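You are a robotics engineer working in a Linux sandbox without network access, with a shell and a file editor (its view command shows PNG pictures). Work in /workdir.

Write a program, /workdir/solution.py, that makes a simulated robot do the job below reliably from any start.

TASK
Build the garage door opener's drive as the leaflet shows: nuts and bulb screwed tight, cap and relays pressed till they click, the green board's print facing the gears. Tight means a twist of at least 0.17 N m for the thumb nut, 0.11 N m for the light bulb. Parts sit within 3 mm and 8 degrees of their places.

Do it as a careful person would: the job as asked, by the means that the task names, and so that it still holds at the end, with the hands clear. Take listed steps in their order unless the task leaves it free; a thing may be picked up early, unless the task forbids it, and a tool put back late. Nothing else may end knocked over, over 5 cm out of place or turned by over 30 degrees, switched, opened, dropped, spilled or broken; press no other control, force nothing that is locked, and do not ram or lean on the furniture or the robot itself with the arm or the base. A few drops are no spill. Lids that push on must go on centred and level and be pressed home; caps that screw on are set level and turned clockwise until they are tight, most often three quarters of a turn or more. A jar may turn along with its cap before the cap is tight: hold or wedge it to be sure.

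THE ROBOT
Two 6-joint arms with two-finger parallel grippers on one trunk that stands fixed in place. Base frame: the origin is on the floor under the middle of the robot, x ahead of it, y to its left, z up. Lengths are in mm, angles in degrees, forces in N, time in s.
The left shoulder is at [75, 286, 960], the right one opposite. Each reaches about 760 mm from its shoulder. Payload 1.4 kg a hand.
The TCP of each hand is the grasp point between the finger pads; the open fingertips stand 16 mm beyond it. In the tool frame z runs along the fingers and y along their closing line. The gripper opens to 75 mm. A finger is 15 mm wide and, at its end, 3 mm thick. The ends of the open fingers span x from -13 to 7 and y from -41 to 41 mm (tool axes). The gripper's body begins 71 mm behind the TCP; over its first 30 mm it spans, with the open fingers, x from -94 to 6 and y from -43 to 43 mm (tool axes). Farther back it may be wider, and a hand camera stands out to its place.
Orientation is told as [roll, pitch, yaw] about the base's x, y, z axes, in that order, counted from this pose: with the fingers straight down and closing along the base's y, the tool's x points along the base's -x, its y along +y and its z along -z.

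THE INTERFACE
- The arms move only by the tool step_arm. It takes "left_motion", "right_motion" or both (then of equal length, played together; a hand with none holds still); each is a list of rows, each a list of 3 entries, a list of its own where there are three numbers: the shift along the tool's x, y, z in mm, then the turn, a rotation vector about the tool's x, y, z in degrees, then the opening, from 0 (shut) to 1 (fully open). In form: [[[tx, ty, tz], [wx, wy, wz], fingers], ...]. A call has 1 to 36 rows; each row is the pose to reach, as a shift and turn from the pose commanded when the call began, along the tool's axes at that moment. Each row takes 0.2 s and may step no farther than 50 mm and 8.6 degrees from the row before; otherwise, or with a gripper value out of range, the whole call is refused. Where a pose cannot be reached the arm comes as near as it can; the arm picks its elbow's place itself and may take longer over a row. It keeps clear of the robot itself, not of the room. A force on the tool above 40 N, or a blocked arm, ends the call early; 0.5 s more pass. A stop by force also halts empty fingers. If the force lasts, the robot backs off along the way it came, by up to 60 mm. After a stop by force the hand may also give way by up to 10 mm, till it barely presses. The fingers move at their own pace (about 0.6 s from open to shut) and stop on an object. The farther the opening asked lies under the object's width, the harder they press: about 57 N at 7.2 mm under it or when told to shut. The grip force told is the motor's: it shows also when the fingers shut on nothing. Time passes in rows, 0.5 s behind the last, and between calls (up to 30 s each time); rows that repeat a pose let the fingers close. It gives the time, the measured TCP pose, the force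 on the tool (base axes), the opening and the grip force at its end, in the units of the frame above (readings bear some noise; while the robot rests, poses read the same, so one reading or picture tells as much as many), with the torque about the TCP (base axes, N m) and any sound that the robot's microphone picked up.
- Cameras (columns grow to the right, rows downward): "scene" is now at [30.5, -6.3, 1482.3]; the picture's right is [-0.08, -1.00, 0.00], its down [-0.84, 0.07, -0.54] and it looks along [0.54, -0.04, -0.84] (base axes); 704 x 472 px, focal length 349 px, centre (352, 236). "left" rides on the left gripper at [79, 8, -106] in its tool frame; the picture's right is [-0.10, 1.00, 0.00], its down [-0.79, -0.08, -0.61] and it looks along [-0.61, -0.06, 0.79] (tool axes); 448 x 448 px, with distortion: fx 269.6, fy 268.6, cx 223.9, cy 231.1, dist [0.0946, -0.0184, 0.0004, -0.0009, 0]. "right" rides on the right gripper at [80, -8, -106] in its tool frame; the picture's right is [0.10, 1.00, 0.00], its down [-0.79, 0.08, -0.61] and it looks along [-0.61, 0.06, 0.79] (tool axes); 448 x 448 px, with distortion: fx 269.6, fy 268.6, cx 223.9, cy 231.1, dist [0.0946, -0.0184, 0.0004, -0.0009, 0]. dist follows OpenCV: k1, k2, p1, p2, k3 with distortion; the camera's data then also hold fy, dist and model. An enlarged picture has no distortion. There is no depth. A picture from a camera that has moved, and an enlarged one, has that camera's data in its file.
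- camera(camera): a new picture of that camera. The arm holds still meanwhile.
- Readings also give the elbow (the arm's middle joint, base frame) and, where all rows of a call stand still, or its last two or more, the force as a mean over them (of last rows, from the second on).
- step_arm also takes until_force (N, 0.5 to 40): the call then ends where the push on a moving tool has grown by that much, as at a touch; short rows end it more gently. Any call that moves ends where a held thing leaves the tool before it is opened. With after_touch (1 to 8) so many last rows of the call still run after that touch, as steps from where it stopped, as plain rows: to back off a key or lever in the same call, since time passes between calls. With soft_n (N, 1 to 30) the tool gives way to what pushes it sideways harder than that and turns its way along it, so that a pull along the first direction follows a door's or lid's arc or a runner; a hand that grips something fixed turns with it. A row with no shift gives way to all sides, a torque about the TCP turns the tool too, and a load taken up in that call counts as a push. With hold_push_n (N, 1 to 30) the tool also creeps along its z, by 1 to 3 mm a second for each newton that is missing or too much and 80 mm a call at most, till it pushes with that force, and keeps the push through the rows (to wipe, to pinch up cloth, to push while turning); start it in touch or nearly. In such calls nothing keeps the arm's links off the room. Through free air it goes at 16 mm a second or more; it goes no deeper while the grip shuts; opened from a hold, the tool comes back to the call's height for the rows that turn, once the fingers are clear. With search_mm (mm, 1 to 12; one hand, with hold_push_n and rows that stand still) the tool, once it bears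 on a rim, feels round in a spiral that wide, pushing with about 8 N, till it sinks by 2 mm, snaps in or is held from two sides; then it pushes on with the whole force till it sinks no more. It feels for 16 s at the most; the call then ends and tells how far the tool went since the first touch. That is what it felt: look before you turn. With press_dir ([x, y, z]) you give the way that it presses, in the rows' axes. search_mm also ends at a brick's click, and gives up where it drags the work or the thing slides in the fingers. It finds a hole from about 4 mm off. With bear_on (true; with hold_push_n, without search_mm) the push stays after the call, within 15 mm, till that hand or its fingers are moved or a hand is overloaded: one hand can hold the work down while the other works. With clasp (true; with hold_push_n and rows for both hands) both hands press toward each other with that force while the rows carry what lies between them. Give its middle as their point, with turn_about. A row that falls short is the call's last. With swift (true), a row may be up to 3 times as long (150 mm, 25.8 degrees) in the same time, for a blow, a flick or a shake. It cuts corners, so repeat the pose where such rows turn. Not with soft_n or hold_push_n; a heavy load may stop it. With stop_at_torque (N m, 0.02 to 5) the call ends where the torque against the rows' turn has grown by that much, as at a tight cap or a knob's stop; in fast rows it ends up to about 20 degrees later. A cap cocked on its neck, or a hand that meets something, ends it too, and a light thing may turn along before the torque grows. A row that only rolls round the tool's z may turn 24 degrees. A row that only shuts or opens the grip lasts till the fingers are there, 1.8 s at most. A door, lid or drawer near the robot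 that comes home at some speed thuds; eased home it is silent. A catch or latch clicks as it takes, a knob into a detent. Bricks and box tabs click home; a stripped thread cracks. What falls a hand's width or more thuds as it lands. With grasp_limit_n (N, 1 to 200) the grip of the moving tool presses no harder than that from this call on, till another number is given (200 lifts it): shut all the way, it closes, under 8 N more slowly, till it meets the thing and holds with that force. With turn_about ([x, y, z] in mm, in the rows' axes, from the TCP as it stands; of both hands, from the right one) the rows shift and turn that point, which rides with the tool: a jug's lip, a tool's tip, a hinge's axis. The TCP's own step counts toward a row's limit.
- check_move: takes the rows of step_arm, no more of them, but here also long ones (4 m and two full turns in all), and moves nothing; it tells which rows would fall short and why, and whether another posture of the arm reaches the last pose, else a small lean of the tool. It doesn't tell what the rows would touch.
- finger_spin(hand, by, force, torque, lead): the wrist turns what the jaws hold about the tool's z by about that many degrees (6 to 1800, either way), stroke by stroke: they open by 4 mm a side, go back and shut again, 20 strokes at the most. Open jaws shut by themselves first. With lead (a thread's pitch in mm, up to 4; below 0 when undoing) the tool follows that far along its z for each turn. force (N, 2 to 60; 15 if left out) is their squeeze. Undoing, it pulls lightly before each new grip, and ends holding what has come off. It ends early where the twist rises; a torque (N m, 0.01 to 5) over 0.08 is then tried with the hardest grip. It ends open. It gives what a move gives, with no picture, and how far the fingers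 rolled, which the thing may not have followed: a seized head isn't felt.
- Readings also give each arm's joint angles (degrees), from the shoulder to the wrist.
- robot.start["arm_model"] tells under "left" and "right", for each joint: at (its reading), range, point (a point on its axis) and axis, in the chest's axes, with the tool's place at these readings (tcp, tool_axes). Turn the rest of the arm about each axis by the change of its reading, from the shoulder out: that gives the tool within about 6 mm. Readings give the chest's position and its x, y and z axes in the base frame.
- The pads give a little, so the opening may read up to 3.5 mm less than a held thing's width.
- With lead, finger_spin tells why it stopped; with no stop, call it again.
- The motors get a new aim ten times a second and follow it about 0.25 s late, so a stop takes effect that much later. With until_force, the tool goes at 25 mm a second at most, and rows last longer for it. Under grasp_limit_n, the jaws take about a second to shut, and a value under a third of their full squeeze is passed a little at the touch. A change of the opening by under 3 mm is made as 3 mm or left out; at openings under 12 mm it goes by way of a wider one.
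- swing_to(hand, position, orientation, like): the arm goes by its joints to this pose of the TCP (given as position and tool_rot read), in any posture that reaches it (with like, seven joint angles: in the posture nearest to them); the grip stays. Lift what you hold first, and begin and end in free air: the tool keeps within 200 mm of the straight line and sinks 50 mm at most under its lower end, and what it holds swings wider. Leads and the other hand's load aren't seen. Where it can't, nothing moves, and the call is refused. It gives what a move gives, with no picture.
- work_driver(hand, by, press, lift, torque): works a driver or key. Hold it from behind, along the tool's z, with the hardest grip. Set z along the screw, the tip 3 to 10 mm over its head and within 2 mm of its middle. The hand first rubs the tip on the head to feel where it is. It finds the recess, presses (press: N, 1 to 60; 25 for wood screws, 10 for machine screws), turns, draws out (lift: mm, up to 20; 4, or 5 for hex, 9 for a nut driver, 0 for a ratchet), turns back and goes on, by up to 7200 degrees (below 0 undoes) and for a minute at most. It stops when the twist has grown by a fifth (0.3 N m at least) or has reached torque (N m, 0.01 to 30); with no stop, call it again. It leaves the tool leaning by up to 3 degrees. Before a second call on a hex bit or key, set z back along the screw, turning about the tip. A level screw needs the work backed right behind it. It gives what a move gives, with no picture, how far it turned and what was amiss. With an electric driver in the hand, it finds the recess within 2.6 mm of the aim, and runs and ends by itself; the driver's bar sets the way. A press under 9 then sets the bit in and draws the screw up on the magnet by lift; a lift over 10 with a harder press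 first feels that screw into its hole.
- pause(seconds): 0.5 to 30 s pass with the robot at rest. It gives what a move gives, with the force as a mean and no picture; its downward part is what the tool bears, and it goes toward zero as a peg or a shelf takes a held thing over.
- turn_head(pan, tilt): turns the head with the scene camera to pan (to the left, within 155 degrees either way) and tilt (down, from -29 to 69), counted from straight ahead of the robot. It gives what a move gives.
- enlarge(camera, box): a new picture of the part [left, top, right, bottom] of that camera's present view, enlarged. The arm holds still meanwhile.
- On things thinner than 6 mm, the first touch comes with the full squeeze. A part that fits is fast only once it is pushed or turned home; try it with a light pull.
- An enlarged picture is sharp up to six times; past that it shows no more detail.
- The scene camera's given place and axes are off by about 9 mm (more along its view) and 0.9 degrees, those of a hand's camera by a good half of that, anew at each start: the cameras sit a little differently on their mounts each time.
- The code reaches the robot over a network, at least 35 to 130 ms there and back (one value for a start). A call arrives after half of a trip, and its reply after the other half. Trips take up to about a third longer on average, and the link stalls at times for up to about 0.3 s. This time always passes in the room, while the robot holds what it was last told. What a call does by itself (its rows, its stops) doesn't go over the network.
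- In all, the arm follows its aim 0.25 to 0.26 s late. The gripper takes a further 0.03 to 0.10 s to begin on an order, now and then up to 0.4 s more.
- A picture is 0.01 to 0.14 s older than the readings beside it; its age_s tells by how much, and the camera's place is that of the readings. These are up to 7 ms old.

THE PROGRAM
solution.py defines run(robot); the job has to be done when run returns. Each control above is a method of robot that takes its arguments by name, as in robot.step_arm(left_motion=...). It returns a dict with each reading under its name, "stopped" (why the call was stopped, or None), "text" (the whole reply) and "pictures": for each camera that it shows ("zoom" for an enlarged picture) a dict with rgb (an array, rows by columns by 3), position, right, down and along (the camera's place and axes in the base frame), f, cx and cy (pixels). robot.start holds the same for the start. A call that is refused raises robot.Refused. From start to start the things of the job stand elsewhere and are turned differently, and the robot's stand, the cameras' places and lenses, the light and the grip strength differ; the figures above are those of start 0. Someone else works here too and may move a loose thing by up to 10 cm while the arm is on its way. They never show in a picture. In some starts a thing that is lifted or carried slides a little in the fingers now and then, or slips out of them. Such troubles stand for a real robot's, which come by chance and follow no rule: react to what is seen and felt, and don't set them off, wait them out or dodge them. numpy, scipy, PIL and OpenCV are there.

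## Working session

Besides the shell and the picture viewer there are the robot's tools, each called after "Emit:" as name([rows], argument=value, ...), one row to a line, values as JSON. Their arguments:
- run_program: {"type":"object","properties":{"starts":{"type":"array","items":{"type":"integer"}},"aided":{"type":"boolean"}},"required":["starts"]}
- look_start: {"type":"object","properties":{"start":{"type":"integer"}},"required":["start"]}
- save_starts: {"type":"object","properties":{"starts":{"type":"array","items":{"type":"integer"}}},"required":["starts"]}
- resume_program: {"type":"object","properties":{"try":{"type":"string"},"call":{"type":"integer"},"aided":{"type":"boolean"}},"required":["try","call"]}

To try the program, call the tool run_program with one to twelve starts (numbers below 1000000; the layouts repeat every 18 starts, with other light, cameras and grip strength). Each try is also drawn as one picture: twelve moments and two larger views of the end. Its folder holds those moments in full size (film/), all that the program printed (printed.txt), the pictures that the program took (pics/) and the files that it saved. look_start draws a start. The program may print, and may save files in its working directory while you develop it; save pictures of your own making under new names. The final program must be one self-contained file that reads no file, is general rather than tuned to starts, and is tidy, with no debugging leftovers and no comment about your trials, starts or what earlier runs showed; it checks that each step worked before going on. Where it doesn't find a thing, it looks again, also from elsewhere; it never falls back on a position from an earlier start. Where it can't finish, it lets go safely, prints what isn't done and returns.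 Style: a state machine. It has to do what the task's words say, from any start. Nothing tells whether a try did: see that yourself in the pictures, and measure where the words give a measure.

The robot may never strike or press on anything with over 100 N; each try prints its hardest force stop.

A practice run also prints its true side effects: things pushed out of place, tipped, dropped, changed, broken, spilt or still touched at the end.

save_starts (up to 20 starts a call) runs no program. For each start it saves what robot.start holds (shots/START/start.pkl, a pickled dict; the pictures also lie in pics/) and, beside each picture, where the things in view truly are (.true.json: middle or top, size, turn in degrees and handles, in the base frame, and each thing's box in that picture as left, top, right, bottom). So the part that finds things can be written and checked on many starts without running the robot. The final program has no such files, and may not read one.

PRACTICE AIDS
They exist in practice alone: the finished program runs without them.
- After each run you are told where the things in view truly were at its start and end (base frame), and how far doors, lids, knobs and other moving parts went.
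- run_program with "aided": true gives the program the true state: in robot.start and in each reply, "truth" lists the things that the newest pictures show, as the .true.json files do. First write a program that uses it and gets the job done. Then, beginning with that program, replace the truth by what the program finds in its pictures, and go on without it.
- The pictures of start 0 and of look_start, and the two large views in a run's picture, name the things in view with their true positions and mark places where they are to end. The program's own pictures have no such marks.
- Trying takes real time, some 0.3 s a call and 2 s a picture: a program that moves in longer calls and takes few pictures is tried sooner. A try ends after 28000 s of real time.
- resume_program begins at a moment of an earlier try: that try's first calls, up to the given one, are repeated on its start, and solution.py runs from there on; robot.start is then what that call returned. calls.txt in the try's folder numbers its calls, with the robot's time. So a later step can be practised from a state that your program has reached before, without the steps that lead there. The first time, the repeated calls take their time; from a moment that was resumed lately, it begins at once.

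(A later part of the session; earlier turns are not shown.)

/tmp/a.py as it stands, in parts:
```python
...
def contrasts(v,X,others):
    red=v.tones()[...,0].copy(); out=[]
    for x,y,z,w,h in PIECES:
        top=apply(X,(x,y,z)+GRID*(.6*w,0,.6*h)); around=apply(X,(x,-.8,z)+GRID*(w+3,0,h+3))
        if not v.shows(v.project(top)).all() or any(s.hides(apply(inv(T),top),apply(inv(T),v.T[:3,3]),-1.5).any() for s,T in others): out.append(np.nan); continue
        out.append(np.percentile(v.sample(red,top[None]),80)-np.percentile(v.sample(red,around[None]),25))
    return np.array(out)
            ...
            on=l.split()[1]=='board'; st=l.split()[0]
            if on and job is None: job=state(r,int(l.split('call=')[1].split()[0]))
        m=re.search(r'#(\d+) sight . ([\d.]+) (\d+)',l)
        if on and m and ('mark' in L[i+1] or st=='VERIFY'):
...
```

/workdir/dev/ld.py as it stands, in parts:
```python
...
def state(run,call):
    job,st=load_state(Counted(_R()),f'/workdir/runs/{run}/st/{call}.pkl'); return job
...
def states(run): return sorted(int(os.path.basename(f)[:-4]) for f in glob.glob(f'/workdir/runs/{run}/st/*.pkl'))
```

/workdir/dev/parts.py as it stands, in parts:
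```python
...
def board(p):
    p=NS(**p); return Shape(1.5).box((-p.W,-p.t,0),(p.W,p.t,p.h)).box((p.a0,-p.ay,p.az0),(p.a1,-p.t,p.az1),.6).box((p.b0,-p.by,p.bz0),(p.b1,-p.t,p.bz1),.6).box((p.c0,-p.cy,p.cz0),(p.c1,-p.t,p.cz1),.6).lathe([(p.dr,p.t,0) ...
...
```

```bash
cd /workdir/src; cat j_job.py
```

```text
# ---------------------------------------------------------------------------------------------
# The job, as a state machine
# ---------------------------------------------------------------------------------------------
State = enum.Enum('State', 'SURVEY CALIBRATE NEXT LOCATE SEARCH STUDY APPROACH GRASP INSPECT HANDOVER SET_DOWN CARRY '
                           'INSERT PRESS RELEASE VERIFY PUSH SCREW RECOVER FINISH DONE')
SEEN = 0.42           # the least score of a sighting that is believed
PLAIN = 0.75          # the score of a sighting that is believed even where the part was not expected


class Job:
    TROUBLES_PER_STEP, HANDOVERS_PER_PICK = 10, 7

    def __init__(self, robot):
        self.world = World(robot)
        self.hands = [Hand(robot, 'left'), Hand(robot, 'right')]
        self.todo = list(STEPS)
        self.step = self.plan = self.hand = self.part = self.pick = self.offer = self.family = None
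        self.spin, self.short, self.width, self.conviction, self.turned = np.eye(4), 0.0, 0.0, 0.0, 0.0
        self.visits = self.troubles = self.handovers = self.insertions = 0
        self.fastened = False

    def run(self, state=State.SURVEY):
        while state is not State.DONE and self.troubles <= self.TROUBLES_PER_STEP + 3:
            self.visits += 1
            if self.visits % 70 == 0:
                state = self.setback('the step makes no headway', state)
            try:
                debug_state(self, state)
                state = getattr(self, state.name.lower())()
            except (Trouble, self.world.robot.Refused) as trouble:
                state = self.setback(trouble, State.RECOVER)
        print('not done: ' + ', '.join(step.name for step in self.todo) if self.todo else 'the drive is built')

    def setback(self, trouble, state):
        """Tells of a trouble, and goes on with that state unless there have been too many."""
        print(f'{self.step.name if self.step else "setting up"}: {trouble}')
        self.troubles += 1
        return state if self.step and self.troubles <= self.TROUBLES_PER_STEP else State.FINISH

    @property
    def kind(self):
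        return self.step.kind

    def travel(self, hand, T):
        other = self.hands[self.hands[0] is hand]
        hand.follow(route(self.world, hand, T, other))

    def park(self, *hands):
        for hand in hands:
            if norm(hand.tool[:3, 3] - hand.home[:3, 3]) > 30:
                self.travel(hand, hand.home)

    def missing(self):
        """How many parts of each kind are neither built in nor known to lie somewhere."""
        wanted = collections.Counter(step.kind for step in self.todo)
        return wanted - collections.Counter(thing.kind for thing in self.world.loose)

    def bearings(self, hand, doubt=4.0):
        """Sets the hand that brings a part right by the chassis: by its own camera, and by the head's if need be."""
        if hand.take_bearings(self.world, doubt) and not self.step.hidden:
            return
        world, kind = self.world, self.kind
        view, X = world.look_at_chassis(world.chassis.X), hand.tool @ hand.held.X
        others = [(hand_solids(hand.gap), hand.tool)]
        chassis = world.refit_chassis(world.chassis.X, view, others=others + [(kind.shape, X)])
        if chassis is None or world.moved(chassis) > 5:
            world.follow_chassis()
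            raise Trouble('the chassis is not where it was')
        view.T = world.chassis.X @ inv(chassis) @ view.T
        others += world.in_the_way(view, apply(X, kind.middle))
        ray = np.r_[unit(X[:3, 3] - view.T[:3, 3]), 0, 0, 0]
        stiffness, across = spread(2.5, 1) + 100 * np.outer(ray, ray), np.eye(6) - np.outer(ray, ray)
        match = search(kind.shape, [X], view, stiffness, 7 * view.scale(X[:3, 3]), others, reaches=(7, 5, 3, 3))[0]
        debug_watch(hand, kind, view, match, X, others)
        if match.score > SEEN + 0.08 and match.count > 40:
            match.information = across @ match.information @ across
            hand.set_right(match.X @ inv(X), match)

    def way_round(self, view, X, before):
        """A sighted pose, turned over if the pictures so far speak for that."""
        kind = self.kind
        agreement = round(kind.face @ X[:3, :3].T @ before[:3, :3] @ kind.face)
        conviction = self.conviction * agreement + kind.telling(view, X)
        self.conviction = min(abs(conviction), 2.0)
        return X @ kind.flip if conviction < 0 else X

    def sight(self, hand, thing, shift=3.0, turn=4.0, rivals=()):
        """Fits a part that is not in the hand, in a new picture."""
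        view = hand.look_at(thing.kind, thing.X, 6 + 3 * shift)
        others = self.world.in_the_way(view, thing.middle, thing)
        return view, hand.sight(thing.kind, view, thing.X, others, shift, turn, rivals)

    def view_closely(self, thing, earlier):
        """Takes the hand that is best placed for it to where it sees a part well."""
        options = [(*viewpoint(self.world, hand, thing, earlier), hand) for hand in self.hands]
        cost, T, hand = min(options, key=lambda option: option[0] + norm(thing.middle - option[2].linkage.base) / 60)
        if cost >= NEVER:
            raise Trouble('no hand gets near the part')
        self.park(self.plan.other(hand))
        hand.set_gap(FULLY_OPEN)
        self.travel(hand, T)
        return hand

    # Getting to know the bench and the hands

    def survey(self):
        world = self.world
        for hand in self.hands:
            hand.swing(hand.home)
        for pan, tilt in World.HEAD_POSES:
            world.turn_head(pan, tilt)
            if world.find_fixtures():
                world.review(afresh=True)
                world.find_parts(self.missing(), world.views, world.look_at)
                return State.CALIBRATE
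        raise Trouble('the chassis and its trays are not to be seen')

    def calibrate(self):
        over = self.world.chassis.X[:3, 3] + 190 * EZ
        for hand in self.hands:
            hand.set_gap(FULLY_OPEN)
            bearing, doubt, fingers = heading(over - hand.linkage.base), 20.0, hand.find_fingers()
            for turn, lean, back in ((0, 20, 130), (35, 25, 90), (-35, 25, 90), (0, 45, 20)):
                self.travel(hand, pose(aim(bearing + turn, lean), over - back * level(bearing + turn / 2)))
                fingers = fingers or hand.find_fingers()
                if fingers and hand.take_bearings(self.world, doubt):
                    doubt = 8.0
            self.park(hand)
            if not hand.calibration.sightings:
                raise Trouble(f'the {hand.side} camera finds neither its fingers nor the chassis')
        return State.NEXT

    def next(self):
        if not self.todo:
            return State.FINISH
        self.step, self.part, self.spin = self.todo[0], None, np.eye(4)
        self.visits, self.troubles, self.turned, self.fastened = 0, 0, 0.0, False
        self.plan = Plan(self.world, self.hands, self.step)
        return State.LOCATE

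    # Finding and taking a part

    def locate(self):
        world = self.world
        self.park(*self.hands)
        entered = [thing for thing in self.candidates() if self.misplaced(thing.X)[0] < 25]
        world.review(afresh=not self.missing())
        world.loose += [thing for thing in entered if thing not in world.loose]
        world.follow_chassis()
        world.find_parts(self.missing(), world.views, world.look_at)
        if not self.candidates():
            known, world.loose = world.loose, []
            world.find_parts(collections.Counter([self.kind]), world.views, world.look_at)
            found = [thing.middle for thing in world.loose]
            world.loose += [thing for thing in known if all(norm(thing.middle - at) > 20 for at in found)]
        parts = self.candidates()
        if len(parts) > 1:
            parts.sort(key=lambda thing: (self.misplaced(thing.X)[0] > 25, self.plan.pick(thing, self.hands).cost))
        self.part = parts[0] if parts else None
        return State.STUDY if parts else State.SEARCH

    def search(self):
        """Looks for the part from elsewhere, with the hands' cameras."""
        world = self.world
        for hand, T in lookouts(world, self.hands):
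            self.park(self.plan.other(hand))
            hand.set_gap(FULLY_OPEN)
            self.travel(hand, T)
            view = hand.look_around()
            view.wood = world.bare_wood(view)
            look_at = functools.partial(hand.look_around, wood=view.wood)
            world.find_parts(collections.Counter([self.kind]), [view], look_at, least=0.75)
            debug_search(world, view, self.kind)
            if self.candidates():
                self.part = self.candidates()[0]
                return State.STUDY
        world.mistakes = []
        raise Trouble('the part is not to be seen')

    def candidates(self):
        return [thing for thing in self.world.loose if thing.kind is self.kind]

    def rivals(self):
        """The other poses in which the part might lie."""
        kind, middle = self.kind, self.part.middle
        return [([kind.at(R, middle) for R in kind.rests], 0.7, 0.02),
                ([kind.at(R, middle) for R in kind.leans], 8, -0.04)]

    def adopt(self, hand, seen):
        """Takes a hand's sighting as the part's pose, and sets the hand right by where the part must rest."""
        kind, world, before = self.kind, self.world, hand.tool
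        middle = apply(seen, kind.middle)
        if world.chassis.distance(middle[None] * (1, 1, 0) + world.table * EZ, 1)[0] < 0.5:
            hand.take_bearings(world, 8.0)
            self.part.X = hand.tool @ inv(before) @ seen
            return
        for point, eye in ((self.part.middle, world.camera.T[:3, 3]), (middle, middle + 500 * EZ)):
            expected = apply(world.rested(kind, kind.at(seen[:3, :3], point), eye), kind.middle)
            if norm(expected - middle) < 8:
                information = recentred(spread(1.5, 2), before[:3, 3] - middle)
                hand.calibration.learn(hand.q, shifted(before, expected - middle), information)
                break
        self.part.X = hand.tool @ inv(before) @ seen

    def study(self):
        """Looks at the part from near by, till it is clear how it lies. If that fails, it is looked for anew."""
        part, kind, views, self.conviction = self.part, self.kind, [], 0.0
        try:
            while len(views) < 3:
                hand = self.view_closely(part, views)
                view, match = self.sight(hand, part, 6, 6, self.rivals())
                views.append(view)
                if match.score > SEEN:
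                    sure = match.score > PLAIN or norm(apply(match.X, kind.middle) - part.middle) < 7
                    self.adopt(hand, max(kind.ways(self.way_round(view, match.X, part.X)), key=lambda way: way[2, 2]))
                    if sure and (self.conviction > 0.6 or len(views) == 3):
                        self.hand = hand
                        return State.VERIFY if self.near_seat(part.X, 4) else State.APPROACH
                elif len(views) > 1:
                    break
            raise Trouble('the part is not where it seemed to be')
        except (Trouble, self.world.robot.Refused):
            self.world.forget(part)
            raise

    def approach(self):
        part = self.part
        self.pick = self.plan.pick(part, self.hands)
        if self.pick.cost >= NEVER:
            self.world.forget(part)
            raise Trouble('no hand can take the part')
        hand = self.hand = self.pick.hand
        self.park(self.plan.other(hand))
        hand.set_gap(max(self.pick.gap, 55))
        self.travel(hand, shifted(part.X @ self.pick.G, HOVER * EZ))
        match = self.sight(hand, part, 5, 4)[1]
        if match.score < SEEN:
            raise Trouble('the part is no longer where it was')
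        self.adopt(hand, match.X)
        again = self.plan.pick(part, [hand], near=hand.tool)
        self.pick = again if again.cost < NEVER else self.pick
        debug('pick', hand.side, self.pick.cost, 'lean', self.plan.grips.lean[self.pick.family], 'width', self.pick.width, self.pick.gap,
              'seat', self.plan.seating[hand][self.pick.family], 'tilt', angle(part.X[:3, 2], EZ), part.middle)
        if norm(difference(part.X @ self.pick.G, hand.tool)[3:]) > 15:
            self.travel(hand, shifted(part.X @ self.pick.G, HOVER * EZ))
        hand.retreat = shifted(part.X @ self.pick.G, HOVER * EZ)
        hand.set_gap(self.pick.gap if self.pick.gap > 40 else 40)
        hand.glide(shifted(part.X @ self.pick.G, 32 * EZ))
        match = self.sight(hand, part)[1]
        if match.score < SEEN:
            raise Trouble('the part is no longer where it was')
        part.X = match.X
        return State.GRASP

    def close_on(self, hand, X, grip, side):
        """Takes hold of the part at X, coming from that side."""
        for distance, tolerances in ((16, (1.2, 1.8)), (0, (1.3, 1.8, 2.5))):
            T = shifted(X @ grip.G, distance * side)
            hand.follow(hand.line(T), 10, within=2.5)
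            for within in tolerances:
                hand.settle(T, within)
        debug('reached', apply(inv(X @ grip.G), hand.tool[:3, 3]))
        hand.grip(self.kind.squeeze, grip.width)
        debug('closed', hand.gap, grip.width, apply(inv(X @ grip.G), hand.tool[:3, 3]))
        held = inv(hand.tool) @ X
        held[1, 3] = inv(grip.G)[1, 3]
        hand.held = Thing(self.kind.shape, self.plan.grips.squaring[grip.family] @ held, self.kind)
        self.family, self.width = grip.family, hand.gap + 1

    def grasp(self):
        hand = self.hand
        self.plan.count_try(hand, self.pick.family)
        hand.set_gap(self.pick.gap)
        self.close_on(hand, self.part.X, self.pick, EZ)
        self.world.loose.remove(self.part)
        self.handovers, self.insertions, self.turned, self.fastened = 0, 0, 0.0, False
        hand.back_off()
        return State.INSPECT

    def has_part(self, hand):
        return hand.held is not None and hand.gap > max(0.3, self.width - 9)

    def check_hold(self, hand, thorough=False):
        """Looks how the part sits in the fingers, if the view is free; tells by how far its ends have moved in them."""
        if not self.has_part(hand):
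            raise Trouble('the part has left the fingers')
        kind, X = self.kind, hand.tool @ hand.held.X
        point, axis = apply(hand.tool, GRIP_POINT), hand.tool[:3, 1]
        view = hand.look_at(kind, X, 14)
        others = self.world.in_the_way(view, apply(X, kind.middle))
        free, shown = (len(seen_edges(kind.shape, X, view, hand.in_the_way() + more)[0]) for more in ([], others))
        if shown < 0.7 * free:
            debug('hidden', shown, free)
            return 0.0
        swung = [([turned(X, axis * a, point)], 3, -0.01) for a in (-8, -4, 4, 8)]
        match = hand.sight(kind, view, X, others, 2.5, 3, swung if thorough else ())
        if match.score < 0.5:
< truncated lines 298-361 >
...append(Thing(self.kind.shape, T @ hand.held.X, self.kind))
        self.let_go(hand)

    def set_down(self):
        self.put_down(self.hand)
        raise Trouble('the part has been put down to be taken anew')

    def let_go(self, hand):
        """Takes off any push, opens the fingers and lifts them clear."""
        hand.relax()
        hand.set_gap(max(self.width + 7, 15))
        hand.held = None
        hand.back_off()

    # Seating it

    def over_seat(self, height, aside=(0, 0, 0), turn=(0, 0, 0)):
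        """The tool's pose that has the held part so high over its seat, and so far off it in the chassis' axes."""
        X = self.world.seat(self.step) @ pose(rot(turn), height * EZ + aside) @ self.spin
        return X @ inv(self.hand.held.X)

    def off_seat(self):
        """Where the held part's foot is, counted from its seat in the chassis' axes."""
        return (inv(self.world.seat(self.step)) @ self.hand.tool @ self.hand.held.X)[:3, 3]

    def misplaced(self, X):
        """How far the part at X is from its seat sideways and upward, and by what angle it is turned from it."""
        kind, seat = self.kind, self.world.seat(self.step)
        off = apply(X, kind.middle) - apply(seat, kind.middle)
        ways = kind.ways(X)
        if kind.round:
            return norm(off[:2]), off[2], angle(ways[:, :3, 2], EZ).min()
        return norm(off[:2]), off[2], norm(difference(ways[:, None] @ kind.spins, seat)[..., 3:]).min()

    def near_seat(self, X, within):
        aside, up, turn = self.misplaced(X)
        highest = within + (self.step.rest if self.step.thread else 0)
        return aside < within and -2 * within < up < highest and turn < 2.4 * within

    def still_fits(self):
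        """Looks whether the part sits in the fingers as before, so that the arm reaches its seat."""
        hand = self.hand
        return self.check_hold(hand) < 4 and hand.linkage.slack(hand.joints(self.over_seat(self.step.entry + 5))) > -1

    def carry(self):
        self.travel(self.hand, self.over_seat(self.step.entry + ABOVE_ENTRY))
        self.bearings(self.hand, 6.0)
        return State.INSERT if self.still_fits() else State.INSPECT

    def lower(self, aside, gate):
        """Lowers the held part through a gate, to its seat or to over the next gate, working it past what it catches
        on. Tells if it has arrived."""
        hand, step = self.hand, self.step
        last = gate == step.gates[-1]
        goal, lowest = (self.short + step.rest, self.short - 2) if last else (step.gates[-1] + 10, step.gates[-1] + 8)
        stalls, drift = 0, np.zeros(3)
        twists = (6 if self.kind.round else 2) * np.array([0, 1, 0, -1, 0, 1, 0, -1, 0])
        while stalls < (4 if gate == step.entry or not self.kind.round else 2):
            before = self.off_seat()
            if stalls:
                poses = np.array([self.over_seat(0, aside + drift, twist * EZ) for twist in twists])
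                hand.bear_down(poses, self.world.seat(step)[:3, 3], 2 + stalls)
                drift -= 0.8 * (self.off_seat() - aside) * (1, 1, 0)
            else:
                stage = 11 if before[2] > gate - 5 else 25
                hand.follow(hand.line(self.over_seat(max(before[2] - stage, lowest), aside)), stage / 2.2, within=5)
            off = self.off_seat()
            debug('lowered', stalls, off, 'entry', gate)
            arrived = off[2] < min(goal + 2, gate - 3)
            astray = norm(off[:2]) > (3.0 if self.kind is BOARD else 4.5) + off[2] / 30
            if arrived or astray:
                return arrived and not (astray and last)
            stalls = 0 if before[2] - off[2] > (2.5 if stalls else 7.5) else stalls + 1
        return off[2] < min(goal + 4, gate - 4)

    def line_up(self, height, aside, turn=(0, 0, 0)):
        """Comes down to just over the seat, and makes sure there of the hand's place. Tells if it is near enough."""
        hand = self.hand
        hand.glide(self.over_seat(height, aside, turn), 10)
        self.bearings(hand)
        for _ in range(3):
            if norm((self.off_seat() - aside)[:2]) > (1.5 if self.step.hidden else 0.9):
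                hand.settle(self.over_seat(height, aside, turn), 0)
        debug('aligned', self.off_seat(), aside)
        return norm((self.off_seat() - aside)[:2]) < 2.5

    def cant_in(self, attempt):
        """Starts the board in its guides: one corner goes in first and feels for its guide's back, then the other."""
        hand, entry = self.hand, self.step.entry
        poses = np.array([self.over_seat(entry, side * EX, 8 * side * EY) for side in (-1, 1)])
        costs = pose_costs(self.world, hand, poses, hand_spheres(self.width, margin=5), (0, 12))
        side = (-1, 1)[np.argmin(costs + 4 * np.roll((0, 1), attempt))]
        hand.follow(hand.line(self.over_seat(entry + ABOVE_ENTRY, -2 * side * EX, 8 * side * EY)), 10)
        if not self.line_up(entry + 9, -2 * side * EX, 8 * side * EY):
            return False
        for height, along, cant in ((entry - 2.5, -2, 8), (entry - 3, 4, 8), (entry - 7, 3, 0)):
            hand.follow(hand.line(self.over_seat(height, along * side * EX, cant * side * EY)), 4, within=4)
            debug('canted', side, self.off_seat(), rotvec(inv(self.world.seat(self.step)) @ hand.tool @ hand.held.X))
        return True

    def pass_gate(self, gate):
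        """Tries to get the part through a gate, aiming a little differently each time. Tells if that has worked, and
        gives up early if the part has moved in the fingers."""
        hand, step = self.hand, self.step
        first = gate == step.entry
        for attempt in range(7 if first else 10):
            aside = (0.8 + 0.25 * attempt if first else 0.9) * level(137 * attempt + 60 * self.insertions)
            aside *= attempt + self.insertions > 1 and not step.hidden
            ready = self.cant_in(attempt) if self.kind is BOARD else self.line_up(gate + 5, aside)
            if ready and self.lower(aside, gate):
                return True
            hand.relax()
            rise = gate + (17 if first else 11) - self.off_seat()[2]
            hand.follow(hand.line(shifted(hand.tool, rise * EZ)), 8, within=3)
            if not self.still_fits():
                return False
        raise Trouble('the part does not go in')

    def insert(self):
        hand, step = self.hand, self.step
        self.insertions += 1
        hand.retreat, hand.sounds = self.over_seat(step.entry + ABOVE_ENTRY), ''
        if all(self.pass_gate(gate) for gate in step.gates):
            return State.PRESS if step.click else State.RELEASE
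        hand.back_off()
        return State.INSPECT

    def press(self):
        """Presses the held part home. A relay that does not click stays in its socket, to be pushed from above."""
        self.fastened = self.hand.hears_click(self.over_seat(0), self.world.seat(self.step)[:3, 3], self.step.click)
        if not self.fastened and self.kind is not RELAY:
            raise Trouble('the part does not click')
        return State.RELEASE

    def leave_in_seat(self):
        """Counts the part as lying in its seat, till it has been looked at."""
        height = min(self.off_seat()[2], self.step.rest) if self.step.thread else 0
        self.part = Thing(self.kind.shape, shifted(self.world.seat(self.step) @ self.spin, height * EZ), self.kind)
        self.world.loose.append(self.part)

    def release(self):
        hand = self.hand
        self.leave_in_seat()
        hand.retreat = shifted(hand.tool, min(40, hand.retreat[2, 3] - hand.tool[2, 3]) * EZ)
        self.let_go(hand)
        self.fastened &= 'pop' not in hand.sounds
        return State.VERIFY

    def on_axis(self, view, X):
        """A sighted pose, slid along the line of sight toward the seat by what the distance is in doubt."""
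        middle, slides = apply(X, self.kind.middle), np.linspace(-5, 5, 51)
        moves = np.outer(slides, unit(middle - view.T[:3, 3]))
        off = middle + moves - apply(self.world.seat(self.step), self.kind.middle)
        return shifted(X, moves[np.argmin(norm(np.minimum(off, (np.inf, np.inf, 0))) ** 2 + 0.04 * slides ** 2)])

    def verify(self):
        """Looks whether the part sits where it should, from other sides too if the first view leaves doubt."""
        hand, part, views, misplaced = self.hand, self.part, [], None
        hand.set_gap(max(hand.gap, 55))
        while len(views) < 3:
            hand = self.view_closely(part, views) if views else hand
            oriented = hand.take_bearings(self.world, 6.0 if views else 4.0)
            view, match = self.sight(hand, part, 4, 0.5 if self.kind is BULB else 3)
            views.append(view)
            if not oriented or match.score < SEEN or match.count < 60:
                continue
            X = self.way_round(view, self.on_axis(view, match.X), part.X)
            debug('verify', match.score, apply(inv(self.world.chassis.X), X[:3, 3]) - self.step.seat[:3, 3], np.array(self.misplaced(X)))
            if self.near_seat(X, 3.5 if self.turned else 2.6):
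                part.X, self.hand = shifted(self.world.seat(self.step) @ self.spin, self.misplaced(X)[1] * EZ), hand
                return self.fasten()
            if match.score > SEEN + 0.15:
                misplaced = X
        if self.turned > 400:
            return self.setback('the part is not to be seen on its thread', self.fasten())
        if misplaced is None:
            self.world.loose.remove(part)
            raise Trouble('the part is not to be seen in its place')
        part.X = misplaced
        return self.setback('the part does not sit in its place', State.APPROACH)

    def fasten(self):
        """What comes next for a part that sits in its place."""
        step = self.step
        if step.thread and (not self.fastened or self.misplaced(self.part.X)[1] > 1 + 0.7 * step.thread.lead):
            if self.fastened or self.turned > 720 * (1 + step.rest / step.thread.lead):
                self.fastened = False
                return self.setback('the part has not screwed home', State.SCREW)
            return State.SCREW
        if step.click and not self.fastened:
            return State.PUSH
        self.world.loose.remove(self.part)
        self.part.X = self.world.seat(step) @ self.spin
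        self.world.placed[step] = self.part
        self.todo.remove(step)
        return State.NEXT

    def come_over(self, hand, T):
        """Brings an empty hand over a pose in the chassis."""
        self.hand = hand
        self.park(self.plan.other(hand))
        self.travel(hand, shifted(T, ABOVE_ENTRY * EZ))
        hand.retreat, hand.sounds = hand.tool, ''
        hand.take_bearings(self.world, 6.0)

    def push(self):
        """Presses the part home with the tips of the shut fingers."""
        hand, T = plan_push(self.world, self.hands, self.part)
        self.come_over(hand, T)
        hand.set_gap(0)
        hand.glide(shifted(T, 5 * EZ), 10)
        hand.follow(hand.line(T), 5, within=3)
        self.fastened = hand.hears_click(T, self.part.middle, self.step.click + 5)
        hand.back_off()
        return State.VERIFY if self.fastened else self.setback('the part does not click', State.APPROACH)

    def stroke(self, hand, poses, squeeze, gap):
        """Grips the part, turns it through these poses or till it resists more than a tight one must, and comes back
        open. Tells at what share of the way it resisted, if it did."""
        path, push = hand.joints(poses), min(2 + 1.5 * self.troubles, 6)
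        if not np.isfinite(path).all():
            raise Trouble(f'the {hand.side} arm cannot reach that far')
        hand.grip(squeeze, self.width)
        aims = hand.trail(hand.paced(path, 36))
        aims += [hand.pushing(q, self.part.middle, push) for q in aims]
        resisted = hand.turn(aims, 1.3 * self.step.thread.tight)
        reached = np.argmin(norm(path - hand.q))
        debug('stroke', squeeze, resisted, reached, hand.reply[hand.side + '_torque'][2])
        hand.relax()
        hand.set_gap(gap)
        hand.follow(path[reached::-1], 44)
        return resisted, reached / (len(path) - 1)

    def screw(self):
        """Turns the part on by some strokes, or till it resists twice running, the second time at once. The squeeze
        lets the fingers slip well before the thread is harmed."""
        thread, stroke = self.step.thread, plan_stroke(self.world, self.hands, self.step)
        hand, self.width, sweep = stroke.hand, stroke.width, np.ptp(stroke.angles)
        poses = self.world.seat(self.step) @ self.kind.spin(stroke.angles) @ stroke.G
        height = self.misplaced(self.part.X)[1]
        debug('screwing', hand.side, stroke.angles[[0, -1]], angle(stroke.G[:3, 2], -EZ), height)
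        hand.set_gap(stroke.gap)
        self.come_over(hand, shifted(poses[0], max(height, 0) * EZ))
        hand.glide(shifted(poses[0], max(height, 0) * EZ), 10)
        hand.take_bearings(self.world)
        hand.settle(shifted(poses[0], max(height, 0) * EZ))
        resisted = False
        for _ in range(10):
            squeeze = thread.squeeze * np.clip(1 - 0.4 * height / thread.lead, 1, 1.5)
            before = resisted
            resisted, share = self.stroke(hand, shifted(poses, max(height, 0) * EZ), squeeze, stroke.gap)
            self.part.X[2, 3] = self.world.seat(self.step)[2, 3] + max(height, 0)
            self.turned += share * sweep
            height -= thread.lead * share * sweep / 360
            self.fastened = before and resisted and share * sweep < 50
            if self.fastened:
                break
        hand.back_off()
        return State.VERIFY

    # Trouble and the end

    def free_hands(self):
        for hand in self.hands:
            if not self.has_part(hand):
                hand.held = None
                if hand.retreat is not None and hand.opening == 0:
                    hand.relax()
                    hand.set_gap(max(hand.gap + 9, 16))
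        for hand in sorted(self.hands, key=lambda hand: hand.held is not None):
            hand.back_off()
        return next((hand for hand in self.hands if hand.held), None)

    def recover(self):
        if self.hand and self.hand.held and not self.has_part(self.hand) and self.part not in self.world.loose:
            if norm(self.off_seat()[:2]) < 6 and self.off_seat()[2] < self.step.entry + 8:
                self.leave_in_seat()
        holder = self.free_hands()
        if holder is None:
            return State.VERIFY if self.part in self.world.loose and self.near_seat(self.part.X, 2.6) else State.LOCATE
        self.hand = holder
        self.park(self.plan.other(holder))
        return State.INSPECT if self.troubles % 3 else State.SET_DOWN

    def finish(self):
        holder = self.free_hands()
        if holder:
            self.put_down(holder)
        if self.world.chassis:
            self.park(*self.hands)
        return State.DONE


def run(robot):
    Job(robot).run()
```

```bash
cd /workdir/src; cat g_hand.py; grep -n "def hides" -A22 b_shape.py; grep -n "def in_the_way" -A22 f_world.py; sed -n 1,80p c_vision.py
```

```text
# ---------------------------------------------------------------------------------------------
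# A hand: it moves by joint aims that make up for friction, and pushes by aiming past its place
# ---------------------------------------------------------------------------------------------
def chassis_from_near(view, X, doubt, others):
    """Fits the chassis in the picture of a hand whose place is in doubt by about so many millimetres."""
    eye, stiffness = view.T[:3, 3], spread(doubt, doubt / 4)
    ray = unit(X[:3, 3] - eye)
    tries = itertools.product(range(-3, 4), range(-2, 3)) if doubt > 10 else [(0, 0)]
    poses = [turned(shifted(X, 0.75 * doubt * farther * ray), doubt / 7 * roll * ray, eye) for farther, roll in tries]
    match = search(CHASSIS, poses, view, stiffness, 3.5 * doubt, others, best=5, turning=True)[0]
    return fit(CHASSIS, match.X, [view], match.X, stiffness, (5, 3, 3), others)


class Hand:
    ROW_SHIFT, ROW_TURN, ROWS = 46.0, 8.0, 36

    def __init__(self, robot, side):
        self.robot, self.side = robot, side
        self.linkage = Linkage(robot.start, side)
        self.calibration = Calibration(self.linkage)
        self.opening, self.squeeze = 1.0, 200
        self.sag = np.zeros(6)
        self.sounds, self.held, self.retreat = '', None, None
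        self.note(robot.start)
        self.aim = None
        self.lens = robot.start['pictures'][side]
        self.mount = inv(self.read_pose) @ View(self.lens).T
        outward = 1 if side == 'left' else -1
        self.home = pose(aim(40 * outward, 0), (190, 510 * outward, 960))

    def note(self, reply):
        self.reply = reply
        self.read_pose = pose(from_rpy(reply[self.side + '_tool_rot']), reply[self.side + '_position'])
        q = self.linkage.angles(reply[self.side + '_joint angles'])
        miss = difference(self.read_pose, self.linkage.forward(q))
        self.q = q + np.clip(np.linalg.lstsq(self.linkage.jacobian(q), miss, rcond=1e-4)[0], -0.5, 0.5)
        self.gap = reply[self.side + '_finger_gap']
        self.sounds += ' '.join(line for line in reply['text'].splitlines() if 'sound' in line or 'heard' in line)

    @property
    def tool(self):
        return self.calibration.tool(self.q)

    def joints(self, T):
        return self.calibration.joints(T)

    # Moving

    def swing(self, T):
        """Goes by the robot's own means to a pose as the joints read it, which makes the aim known."""
        self.note(self.robot.swing_to(hand=self.side, position=T[:3, 3].tolist(),
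                                      orientation=[float(a) for a in to_rpy(T[:3, :3])]))
        self.aim = self.linkage.inverse(T)

    def play(self, aims, **options):
        """Sends joint aims as rows, with more rows between them where a step would be too long."""
        if self.aim is None:
            self.swing(self.read_pose)
        aims = np.r_[[self.aim], aims]
        poses = self.linkage.forward(aims)
        steps = difference(poses[1:], poses[:-1])
        parts = np.ceil(np.maximum(norm(steps[:, :3]) / self.ROW_SHIFT, norm(steps[:, 3:]) / self.ROW_TURN) + 1e-6)
        aims = np.concatenate([np.linspace(a, b, int(n) + 1)[1:] for a, b, n in zip(aims, aims[1:], parts)])
        for batch in np.array_split(aims, (len(aims) - 1) // self.ROWS + 1):
            relative = inv(self.linkage.forward(self.aim)) @ self.linkage.forward(batch)
            rows = [[T[:3, 3].tolist(), rotvec(T).tolist(), self.opening] for T in relative]
            self.note(self.robot.step_arm(**{self.side + '_motion': rows}, **options))
            self.aim = batch[-1]
            if self.reply['stopped']:
                self.aim = None
                raise Trouble(f'the {self.side} arm was stopped: {self.reply["stopped"]}')

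    def turn(self, aims, torque):
        """Turns what the fingers hold, and tells whether it resisted with that torque. It may slip in them."""
        try:
            self.play(aims, stop_at_torque=torque)
        except Trouble:
            if 'torque' not in self.reply['stopped'] and 'left the tool' not in self.reply['stopped']:
                raise
        return 'torque' in (self.reply['stopped'] or '')

    def trail(self, path):
        """The aims that drag the sticky joints along a path of joint angles."""
        lead = np.zeros(6) if self.aim is None else np.clip(self.aim - self.q - self.sag, -FRICTION, FRICTION)
        aims = []
        for q, step in zip(path, np.diff(np.r_[[self.q], path], axis=0)):
            lead = np.clip(lead + 4 * step, -FRICTION, FRICTION)
            aims.append(q + lead + self.sag)
        return np.array(aims)

    def paced(self, path, pace):
        """One posture for each row along a path, starting and ending gently; pace is mm a row at most."""
        path = np.r_[[self.q], path]
        poses = self.linkage.forward(path)
        steps = difference(poses[1:], poses[:-1])
        lengths = [norm(steps[:, :3]), 5.5 * norm(steps[:, 3:]), 4 * abs(np.diff(path, axis=0)).max(1)]
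        way = np.r_[0, np.cumsum(np.max(lengths, 0) + 1e-6)]
        speed = np.ones(int(way[-1] / pace) + 4)
        speed = np.minimum(speed, np.minimum(np.arange(len(speed)) + 1, np.arange(len(speed), 0, -1) * 0.7 - 0.4) / 3)
        done = np.cumsum(speed) / speed.sum() * way[-1]
        return np.stack([np.interp(done, way, column) for column in path.T], -1)

    def follow(self, path, pace=38, within=1.6):
        """Goes along a path of postures, and makes sure that it has arrived within so many degrees."""
        if not np.isfinite(path).all():
            raise Trouble(f'the {self.side} arm cannot reach that far')
        self.play(self.trail(self.paced(path, pace)))
        debug_follow(self, path[-1])
        if abs(self.q - path[-1]).max() > within:
            self.swing(self.read_pose)
            if abs(self.q - path[-1]).max() > within + 2:
                raise Trouble(f'the {self.side} arm has fallen short')

    def line(self, T, start=None):
        """The postures along the straight way to a pose."""
        start = self.tool if start is None else start
        return self.joints(np.array([nudged(start, t * difference(T, start)) for t in np.linspace(0, 1, 9)[1:]]))

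    def glide(self, T, pace=20):
        """Goes straight to a pose, and learns from where it comes to rest unless that tells of a touch."""
        path = self.line(T)
        self.follow(path, pace)
        if norm(difference(T, self.tool)[:3]) < 5:
            self.sag = np.clip(self.sag + 0.15 * (path[-1] - self.q), -0.35, 0.35)

    def settle(self, T, within=0.9):
        """Corrects the joints that have stuck short of a pose."""
        goal = self.joints(T)
        if norm(difference(T, self.tool)[:3]) > within and np.isfinite(goal).all():
            miss = goal - self.q
            pulling = np.sign(miss) == np.sign(self.aim - self.q - self.sag)
            aims = np.where(pulling, self.aim + miss, goal + self.sag + np.sign(miss) * FRICTION)
            self.play([np.where(abs(miss) > 0.1, aims, self.aim)])

    def relax(self):
        """Takes off any push."""
        if self.aim is None:
            self.swing(self.read_pose)
        elif abs(self.aim - self.q - self.sag).max() > 1:
            self.play(np.linspace(self.aim, self.q + self.sag, 4)[1:])

    def back_off(self):
        """Goes straight back to where it last was free, or as far that way as it reaches."""
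        if self.retreat is not None:
            self.relax()
            path, self.retreat = self.line(self.retreat), None
            path = path[np.isfinite(path).all(1)]
            if len(path):
                self.follow(path, 14, within=3)

    def pushing(self, q, point, force):
        """How far the aim must lie past the posture q to push down with a force at a point."""
        J = self.linkage.jacobian(q)
        torque = cross(point - self.calibration.tool(q)[:3, 3], -force * EZ) / 1000
        return (-force * J[2] / 1000 / DEG + J[3:].T @ torque) / STIFFNESS

    def bear_down(self, poses, point, force):
        """Goes through these poses at the height where the tool is, while it pushes down at a point."""
        path = self.joints(shifted(poses, (self.tool[2, 3] - poses[0, 2, 3]) * EZ))
        if not np.isfinite(path).all():
            path = np.tile(self.q, (len(poses), 1))
        lead = np.clip(4 * np.diff(np.r_[path[:1], path], axis=0), -FRICTION, FRICTION)
        aims = path + lead + self.sag + self.pushing(self.q, point, force)
        self.play([(self.aim + aims[0]) / 2, *aims])

    def hears_click(self, T, point, most):
        """Pushes down at a point from about this pose, ever harder up to a force, till something clicks or slips."""
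        for force in range(7, most + 1, 5):
            if 'snap' in self.sounds or 'click' in self.sounds or norm((self.tool - T)[:2, 3]) > 5:
                break
            self.bear_down(np.array([T] * 4), point, force)
            debug('press', force, (self.tool - T)[:3, 3], self.sounds, self.reply[self.side + '_contact_force'])
        return 'snap' in self.sounds or 'click' in self.sounds

    # The fingers

    def set_gap(self, gap, **options):
        self.opening = float(np.clip(gap / FULLY_OPEN, 0, 1))
        self.note(self.robot.step_arm(**{self.side + '_motion': [[[0, 0, 0], [0, 0, 0], self.opening]]}, **options))

    def grip(self, squeeze, width):
        """Shuts the fingers, and checks by their gap that they hold something of this width."""
        self.set_gap(0, **({} if squeeze == self.squeeze else dict(grasp_limit_n=squeeze)))
        self.squeeze = squeeze
        if self.gap > width + 1:
            self.note(self.robot.pause(seconds=1))
        if not max(width - 7, 0.3) < self.gap < width + 1.2:
            raise Trouble('the fingers did not close on the part')

    def spheres(self):
        return hand_spheres(self.gap)

    # The camera

    def look(self, point=None, radius=0.0):
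        """A picture of all the camera sees, or of so much around a point."""
        size = np.array(self.lens['rgb'].shape[1::-1])
        box = [0, 0, *map(int, size)]
        if point is not None:
            local = apply(inv(self.tool @ self.mount), point + radius * np.r_[np.eye(3), -np.eye(3)])
            uv = local[:, :2] / np.maximum(local[:, 2:], 20)
            square = np.minimum(np.sum(uv ** 2, 1, keepdims=True), 1.5)
            k1, k2 = self.lens['dist'][:2] if 'dist' in self.lens else (0, 0)
            distorted = uv * (1 + k1 * square + k2 * square ** 2)
            box = zoom_box(distorted * self.lens['f'] + (self.lens['cx'], self.lens['cy']), size)
        view = View(self.robot.enlarge(camera=self.side, box=box)['pictures']['zoom'], steady=False)
        view.T = self.tool @ self.mount
        return view

    def look_around(self, point=None, radius=0.0, wood=None):
        """A picture in which to look for parts as in the scene camera's, with the fingers masked."""
        view = self.look(point, radius)
        view.steady, view.wood, view.free = True, wood, 1 - view.silhouette(*self.in_the_way()[0], 3)
        return view

    def in_the_way(self):
        return [(finger_solids(self.gap), self.tool)]

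    def find_fingers(self):
        """Learns how the camera sits on the hand, from the open fingers' outline."""
        view = self.look()
        match = search(finger_outline(), [self.tool], view, spread(6, 0.5), 55, reaches=(20, 14, 10, 7, 5, 3))[0]
        debug(self.side, 'fingers', round(match.score, 2), difference(inv(match.X) @ view.T, self.mount))
        if match.score > 0.65:
            self.mount = inv(match.X) @ view.T
        return match.score > 0.65

    def look_at(self, kind, X, margin):
        return self.look(apply(X, kind.middle), np.hypot(kind.width, kind.height) / 2 + margin)

    def sight(self, kind, view, X, others, shift=3.0, turn=4.0, rivals=()):
        """Fits a part that is about at X, or else in a rival pose. Rivals come in groups: their poses, how
        far they may be tilted, and a bonus to their score."""
        middle, others = apply(X, kind.middle), others + self.in_the_way()
        matches = []
        for poses, tilt, bonus in [([X], turn, 0), *rivals]:
            stiffness = recentred(spread(shift, (tilt, tilt, max(tilt, turn))), X[:3, 3] - middle)
            match = kind.sightings(poses, view, stiffness, 2.5 * shift * view.scale(middle), others)[0]
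            matches.append((match.evidence + bonus * match.count ** 0.5, match))
        match = max(matches, key=lambda entry: entry[0])[1]
        debug_sight(self, kind, view, match, X)
        return match

    def take_bearings(self, world, doubt=4.0):
        """Learns from the chassis where the hand truly is. Tells whether enough of it was to be seen."""
        view, chassis = self.look(), world.chassis.X
        others = self.in_the_way() + [(thing.shape, thing.X) for thing in [*world.placed.values(), *world.loose]]
        others += [(self.held.shape, self.tool @ self.held.X)] if self.held else []
        for doubt, least in ((doubt, 0.55), (max(12.0, 1.5 * doubt), 0.6)):
            match = chassis_from_near(view, chassis, doubt, others)
            debug_bearings(self, view, match, difference(chassis @ inv(match.X) @ self.tool, self.tool))
            if match.count < (90 if self.calibration.sightings else 600):
                break
            if match.score > least:
                self.set_right(chassis @ inv(match.X), match)
                return True
        return False

    def set_right(self, move, match):
        """Takes in that the tool is truly where this move takes it, as far as that match can tell."""
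        information = recentred(match.information, self.tool[:3, 3] - match.X[:3, 3])
        self.calibration.learn(self.q, move @ self.tool, information)
115:    def hides(self, points, eye, grow=-0.12):
116-        """Which points the solids, grown by so much, hide from the eye."""
117-        ray = (points - eye).astype(np.float32)
118-        end = (1 - 0.3 / np.linalg.norm(ray, axis=1))[:, None]
119-        hidden = np.zeros(len(points), bool)
120-        with np.errstate(divide='ignore', invalid='ignore'):
121-            if len(self.boxes):
122-                near, far = 0, end
123-                for k in range(3):
124-                    a = (self.boxes[:, k] - grow - eye[k]).astype(np.float32) / ray[:, k, None]
125-                    b = (self.boxes[:, k + 3] + grow - eye[k]).astype(np.float32) / ray[:, k, None]
126-                    near, far = np.maximum(near, np.minimum(a, b)), np.minimum(far, np.maximum(a, b))
127-                hidden |= (near < far).any(1)
128-            if len(self.tubes):
129-                axis, (length, outer, inner) = self.tubes[:, 3:6], self.tubes[:, 6:9].T
130-                start = eye - self.tubes[:, :3]
131-                height, climb = np.sum(start * axis, 1), ray @ axis.T
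132-                start = start - height[:, None] * axis
133-                a, b = (-grow - height) / climb, (length + grow - height) / climb
134-                square = np.sum(ray ** 2, 1)[:, None] - climb ** 2
135-                middle = -(ray @ start.T) / square
136-                miss = np.sum(start ** 2, 1) - middle ** 2 * square
137-                half = np.sqrt(((outer + grow) ** 2 - miss) / square)
69:    def in_the_way(self, view, point, skip=None):
70-        """The things that may hide what is around a point, as shapes with poses."""
71-        line = point - np.outer(np.arange(0, 200, 20), unit(point - view.T[:3, 3]))
72-        return [(thing.shape, thing.X) for thing in self.things(skip)
73-                if thing not in [*self.trays.values(), *self.clutter] and thing.distance(line, 0).min() < 60]
74-
75-    def clearance(self, poses, spheres, skip=None, enough=20):
76-        """For each pose, how far the spheres that ride on it stay from everything."""
77-        points = apply(poses, spheres[:, :3]).reshape(-1, 3)
78-        radii = np.tile(spheres[:, 3], len(poses))
79-        found = points[:, 2] - self.table
80-        for thing in self.things(skip):
81-            found = np.minimum(found, thing.distance(points, radii + enough))
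82-        return (found - radii).reshape(len(poses), len(spheres)).min(1)
83-
84-    # The scene camera
85-
86-    def turn_head(self, pan, tilt):
87-        self.robot.turn_head(pan=pan, tilt=tilt)
88-        self.camera = View(self.robot.camera(camera='scene')['pictures']['scene'])
89-        self.correction = np.eye(4)
90-
91-    def look(self, points):
# ---------------------------------------------------------------------------------------------
# Vision: shapes are matched to the edges in pictures
# ---------------------------------------------------------------------------------------------
CHANNELS = np.array([[0.33, 0.34, 0.33], [0.7, -0.7, 0], [0.3, 0.3, -0.6]], np.float32)


class View:
    """A picture without distortion, the camera's pose T, the pixels that are free to be used, and the hue that the
    bench's wood has in this camera."""

    def __init__(self, picture, steady=True, wood=None):
        self.rgb, self.steady, self.wood = np.asarray(picture['rgb']), steady, wood
        self.f, self.centre = picture['f'], np.array([picture['cx'], picture['cy']]) - 0.5
        along = unit(picture['along'])
        right = unit(cross(picture['down'], along))
        self.T = pose(np.c_[right, cross(along, right), along], picture['position'])
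        self.soft = cv2.GaussianBlur(cv2.transform(self.rgb.astype(np.float32), CHANNELS), (0, 0), 0.7)
        self.free = np.ones(self.rgb.shape[:2], np.uint8)
        self.glare = cv2.erode(np.uint8(self.rgb.min(2) > 244), np.ones((5, 5), np.uint8))
        self.fields = {}

    def project(self, points):
        local = (points - self.T[:3, 3]) @ self.T[:3, :3]
        return local[..., :2] / np.maximum(local[..., 2:], 1) * self.f + self.centre

    def ray(self, uv):
        uv = (np.asarray(uv, float) - self.centre) / self.f
        return unit(np.concatenate([uv, np.ones_like(uv[..., :1])], -1) @ self.T[:3, :3].T)

    def on_level(self, uv, z):
        ray = self.ray(uv)
        return self.T[:3, 3] + ray * ((z - self.T[2, 3]) / np.minimum(ray[..., 2:], -0.05))

    def shows(self, uv, border=3):
        inside = np.all((uv > border) & (uv < np.array(self.free.shape[::-1]) - 1 - border), 1)
        inside[inside] = self.free[uv[inside, 1].astype(int), uv[inside, 0].astype(int)] > 0
        return inside

    def scale(self, point):
        """Pixels for each millimetre at that point."""
        return self.f / max((point - self.T[:3, 3]) @ self.T[:3, 2], 20)

    def scale_on_level(self, z):
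        return self.scale(self.on_level(self.pixels()[self.free > 0].mean(0), z))

    def sample(self, image, points):
        """An image of this view's size, read where a grid of points shows."""
        uv = self.project(points).astype(np.float32)
        return cv2.remap(image, uv[..., 0], uv[..., 1], cv2.INTER_LINEAR)

    def pixels(self):
        return np.dstack(np.indices(self.free.shape)[::-1])

    def silhouette(self, shape, X, grow=0):
        mask = np.zeros_like(self.free)
        for points in shape.hulls():
            corners = np.rint(self.project(apply(X, points)).clip(-9999, 9999)).astype(np.int32)
            cv2.fillConvexPoly(mask, cv2.convexHull(corners), 1)
        return cv2.dilate(mask, np.ones((2 * grow + 1, 2 * grow + 1), np.uint8))

    def tones(self):
        """Logarithms of red over green, of green over blue, and of the brightness."""
        r, g, b = np.moveaxis(np.log(cv2.GaussianBlur(self.rgb.astype(np.float32), (0, 0), 0.8) + 8), 2, 0)
        return np.dstack([r - g, g - b, (r + g + b) / 3])

    def colours(self):
        """Masks of the parts' colours, judged against the wood's."""
        tones = self.tones()
        a, b, light = np.moveaxis(tones - np.float32([*self.wood, np.percentile(tones[..., 2], 70)]), 2, 0)
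        yellow = (b - 1.8 * a > 0.33) & (a > -0.25) & (b > 0.05)
        red, green, blue = a - b > 0.55, (a < -0.3) & (b > -0.15), b < -0.55
        grey = (b < -0.14) & ~(red | green | blue)
        return dict(yellow=yellow, red=red, green=green, blue=blue, light=grey & (light > -0.65),
                    dark=grey & (light < -0.6), orange=(a + b > 0.3 - 0.25 * light) & (b > 0.12) & ~yellow)

    def edge_field(self, blur):
        """Edge directions as doubled angles, so that parallel edges add up and crossing ones cancel."""
        if blur not in self.fields:
            gx, gy = (cv2.Sobel(self.soft, cv2.CV_32F, *order, scale=1 / 8) for order in ((1, 0), (0, 1)))
            xx, yy, xy = (gx * gx).sum(2), (gy * gy).sum(2), (gx * gy).sum(2)
```

```bash
cd /workdir/src; sed -n 296,364p j_job.py; cd ../dev; export OMP_NUM_THREADS=1; python - <<'E'
s=open('/tmp/a.py').read()
s=s.replace("if on and job is None: job=state(r,int(l.split('call=')[1].split()[0]))","""if on and job is None:
                c0=int(l.split('call=')[1].split()[0]); job=state(r,min(states(r),key=lambda c:abs(c-c0)))""").replace("-1.5).any()","1.5).any()")
s+="\npickle.dump((rows,ims),open('/tmp/board.pkl','wb'))\n"
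open('/tmp/a.py','w').write(s)
E
time PYTHONPATH=$PYTHONPATH:. python /tmp/a.py
```

```text
        match = hand.sight(kind, view, X, others, 2.5, 3, swung if thorough else ())
        if match.score < 0.5:
            swung = [([turned(X, axis * a, point) for a in range(-60, 61, 10)], 8, -0.04)]
            match = max(match, hand.sight(kind, view, X, others, 6, 6, swung), key=lambda m: m.evidence)
        if match.score < SEEN - 0.05:
            raise Trouble('the part is not to be seen in the fingers')
        seen = self.way_round(view, match.X, X)
        hand.held.X = inv(hand.tool) @ seen
        if kind.round:
            self.spin = self.spin @ kind.spin(heading((inv(X) @ seen)[:3, 0]))
        ends = [0 * EZ, kind.height * EZ] if kind.round else kind.skin
        return norm(apply(seen, ends) - apply(X, ends)).max()

    def inspect(self):
        hand = self.hand
        self.check_hold(hand, thorough=True)
        ways = self.kind.ways(hand.held.X)
        costs, shorts = seating(self.world, hand, self.step, self.kind.spins @ inv(ways)[:, None], self.width)
        way, spin = best = np.unravel_index(np.argmin(costs), costs.shape)
        debug('seat cost', costs[best], shorts[best], 'held', hand.held.X[:3, 3], hand.held.X[:3, 2])
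        if costs[best] >= NEVER:
            self.plan.disappoint(hand, self.family)
        if costs[best] > 2 * HANDOVER_COST and self.handovers < self.HANDOVERS_PER_PICK:
            self.offer = self.plan.handover(hand, inv(hand.held.X), self.width)
            if self.offer.cost + HANDOVER_COST < min(costs[best], NEVER):
                return State.HANDOVER
        if costs[best] >= NEVER:
            return State.SET_DOWN
        hand.held.X, self.spin, self.short = ways[way], self.kind.spins[spin], shorts[best]
        return State.CARRY if self.insertions < 3 else State.SET_DOWN

    def handover(self):
        giver, taker, handover = self.hand, self.plan.other(self.hand), self.offer
        self.handovers += 1
        self.park(taker)
        self.plan.count_try(taker, handover.family)
        self.travel(giver, handover.giving)
        if self.check_hold(giver) > 4:
            return State.INSPECT
        X = giver.tool @ giver.held.X
        taker.set_gap(max(handover.width + 14, 55))
        self.travel(taker, X @ handover.G @ pose(at=-HOVER * EZ))
        taker.retreat = taker.tool
        for back, shift in ((HOVER, 6.0), (28, 3.0)):
            if back < HOVER:
                taker.set_gap(max(handover.width + 14, 40))
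                taker.glide(X @ handover.G @ pose(at=-back * EZ))
            fingers = [(finger_solids(giver.gap), X @ inv(giver.held.X))]
            match = taker.sight(self.kind, taker.look_at(self.kind, X, 6 + 3 * shift), X, fingers, shift, 1.5)
            if match.score < SEEN - 0.05:
                raise Trouble('the other hand does not see the part')
            X = match.X
        taker.set_gap(max(handover.width + 9, 16))
        self.close_on(taker, X, handover, -(X @ handover.G)[:3, 2])
        giver.held, giver.retreat, taker.retreat, self.hand = None, giver.tool @ pose(at=-50 * EZ), None, taker
        giver.set_gap(max(giver.gap + 10, 16))
        giver.back_off()
        self.park(giver)
        return State.INSPECT

    def put_down(self, hand):
        T = resting_place(self.world, hand)
        self.travel(hand, shifted(T, HOVER * EZ))
        hand.retreat = hand.tool
        hand.follow(hand.line(shifted(T, -3 * EZ)), 8, within=4)
        self.world.loose.append(Thing(self.kind.shape, T @ hand.held.X, self.kind))
        self.let_go(hand)

    def set_down(self):
227 6 [24 26  8  2  0  2  2  1  0  2  1  2  3  7]
18
real	1m5.783s
user	1m0.614s
sys	0m1.376s
```

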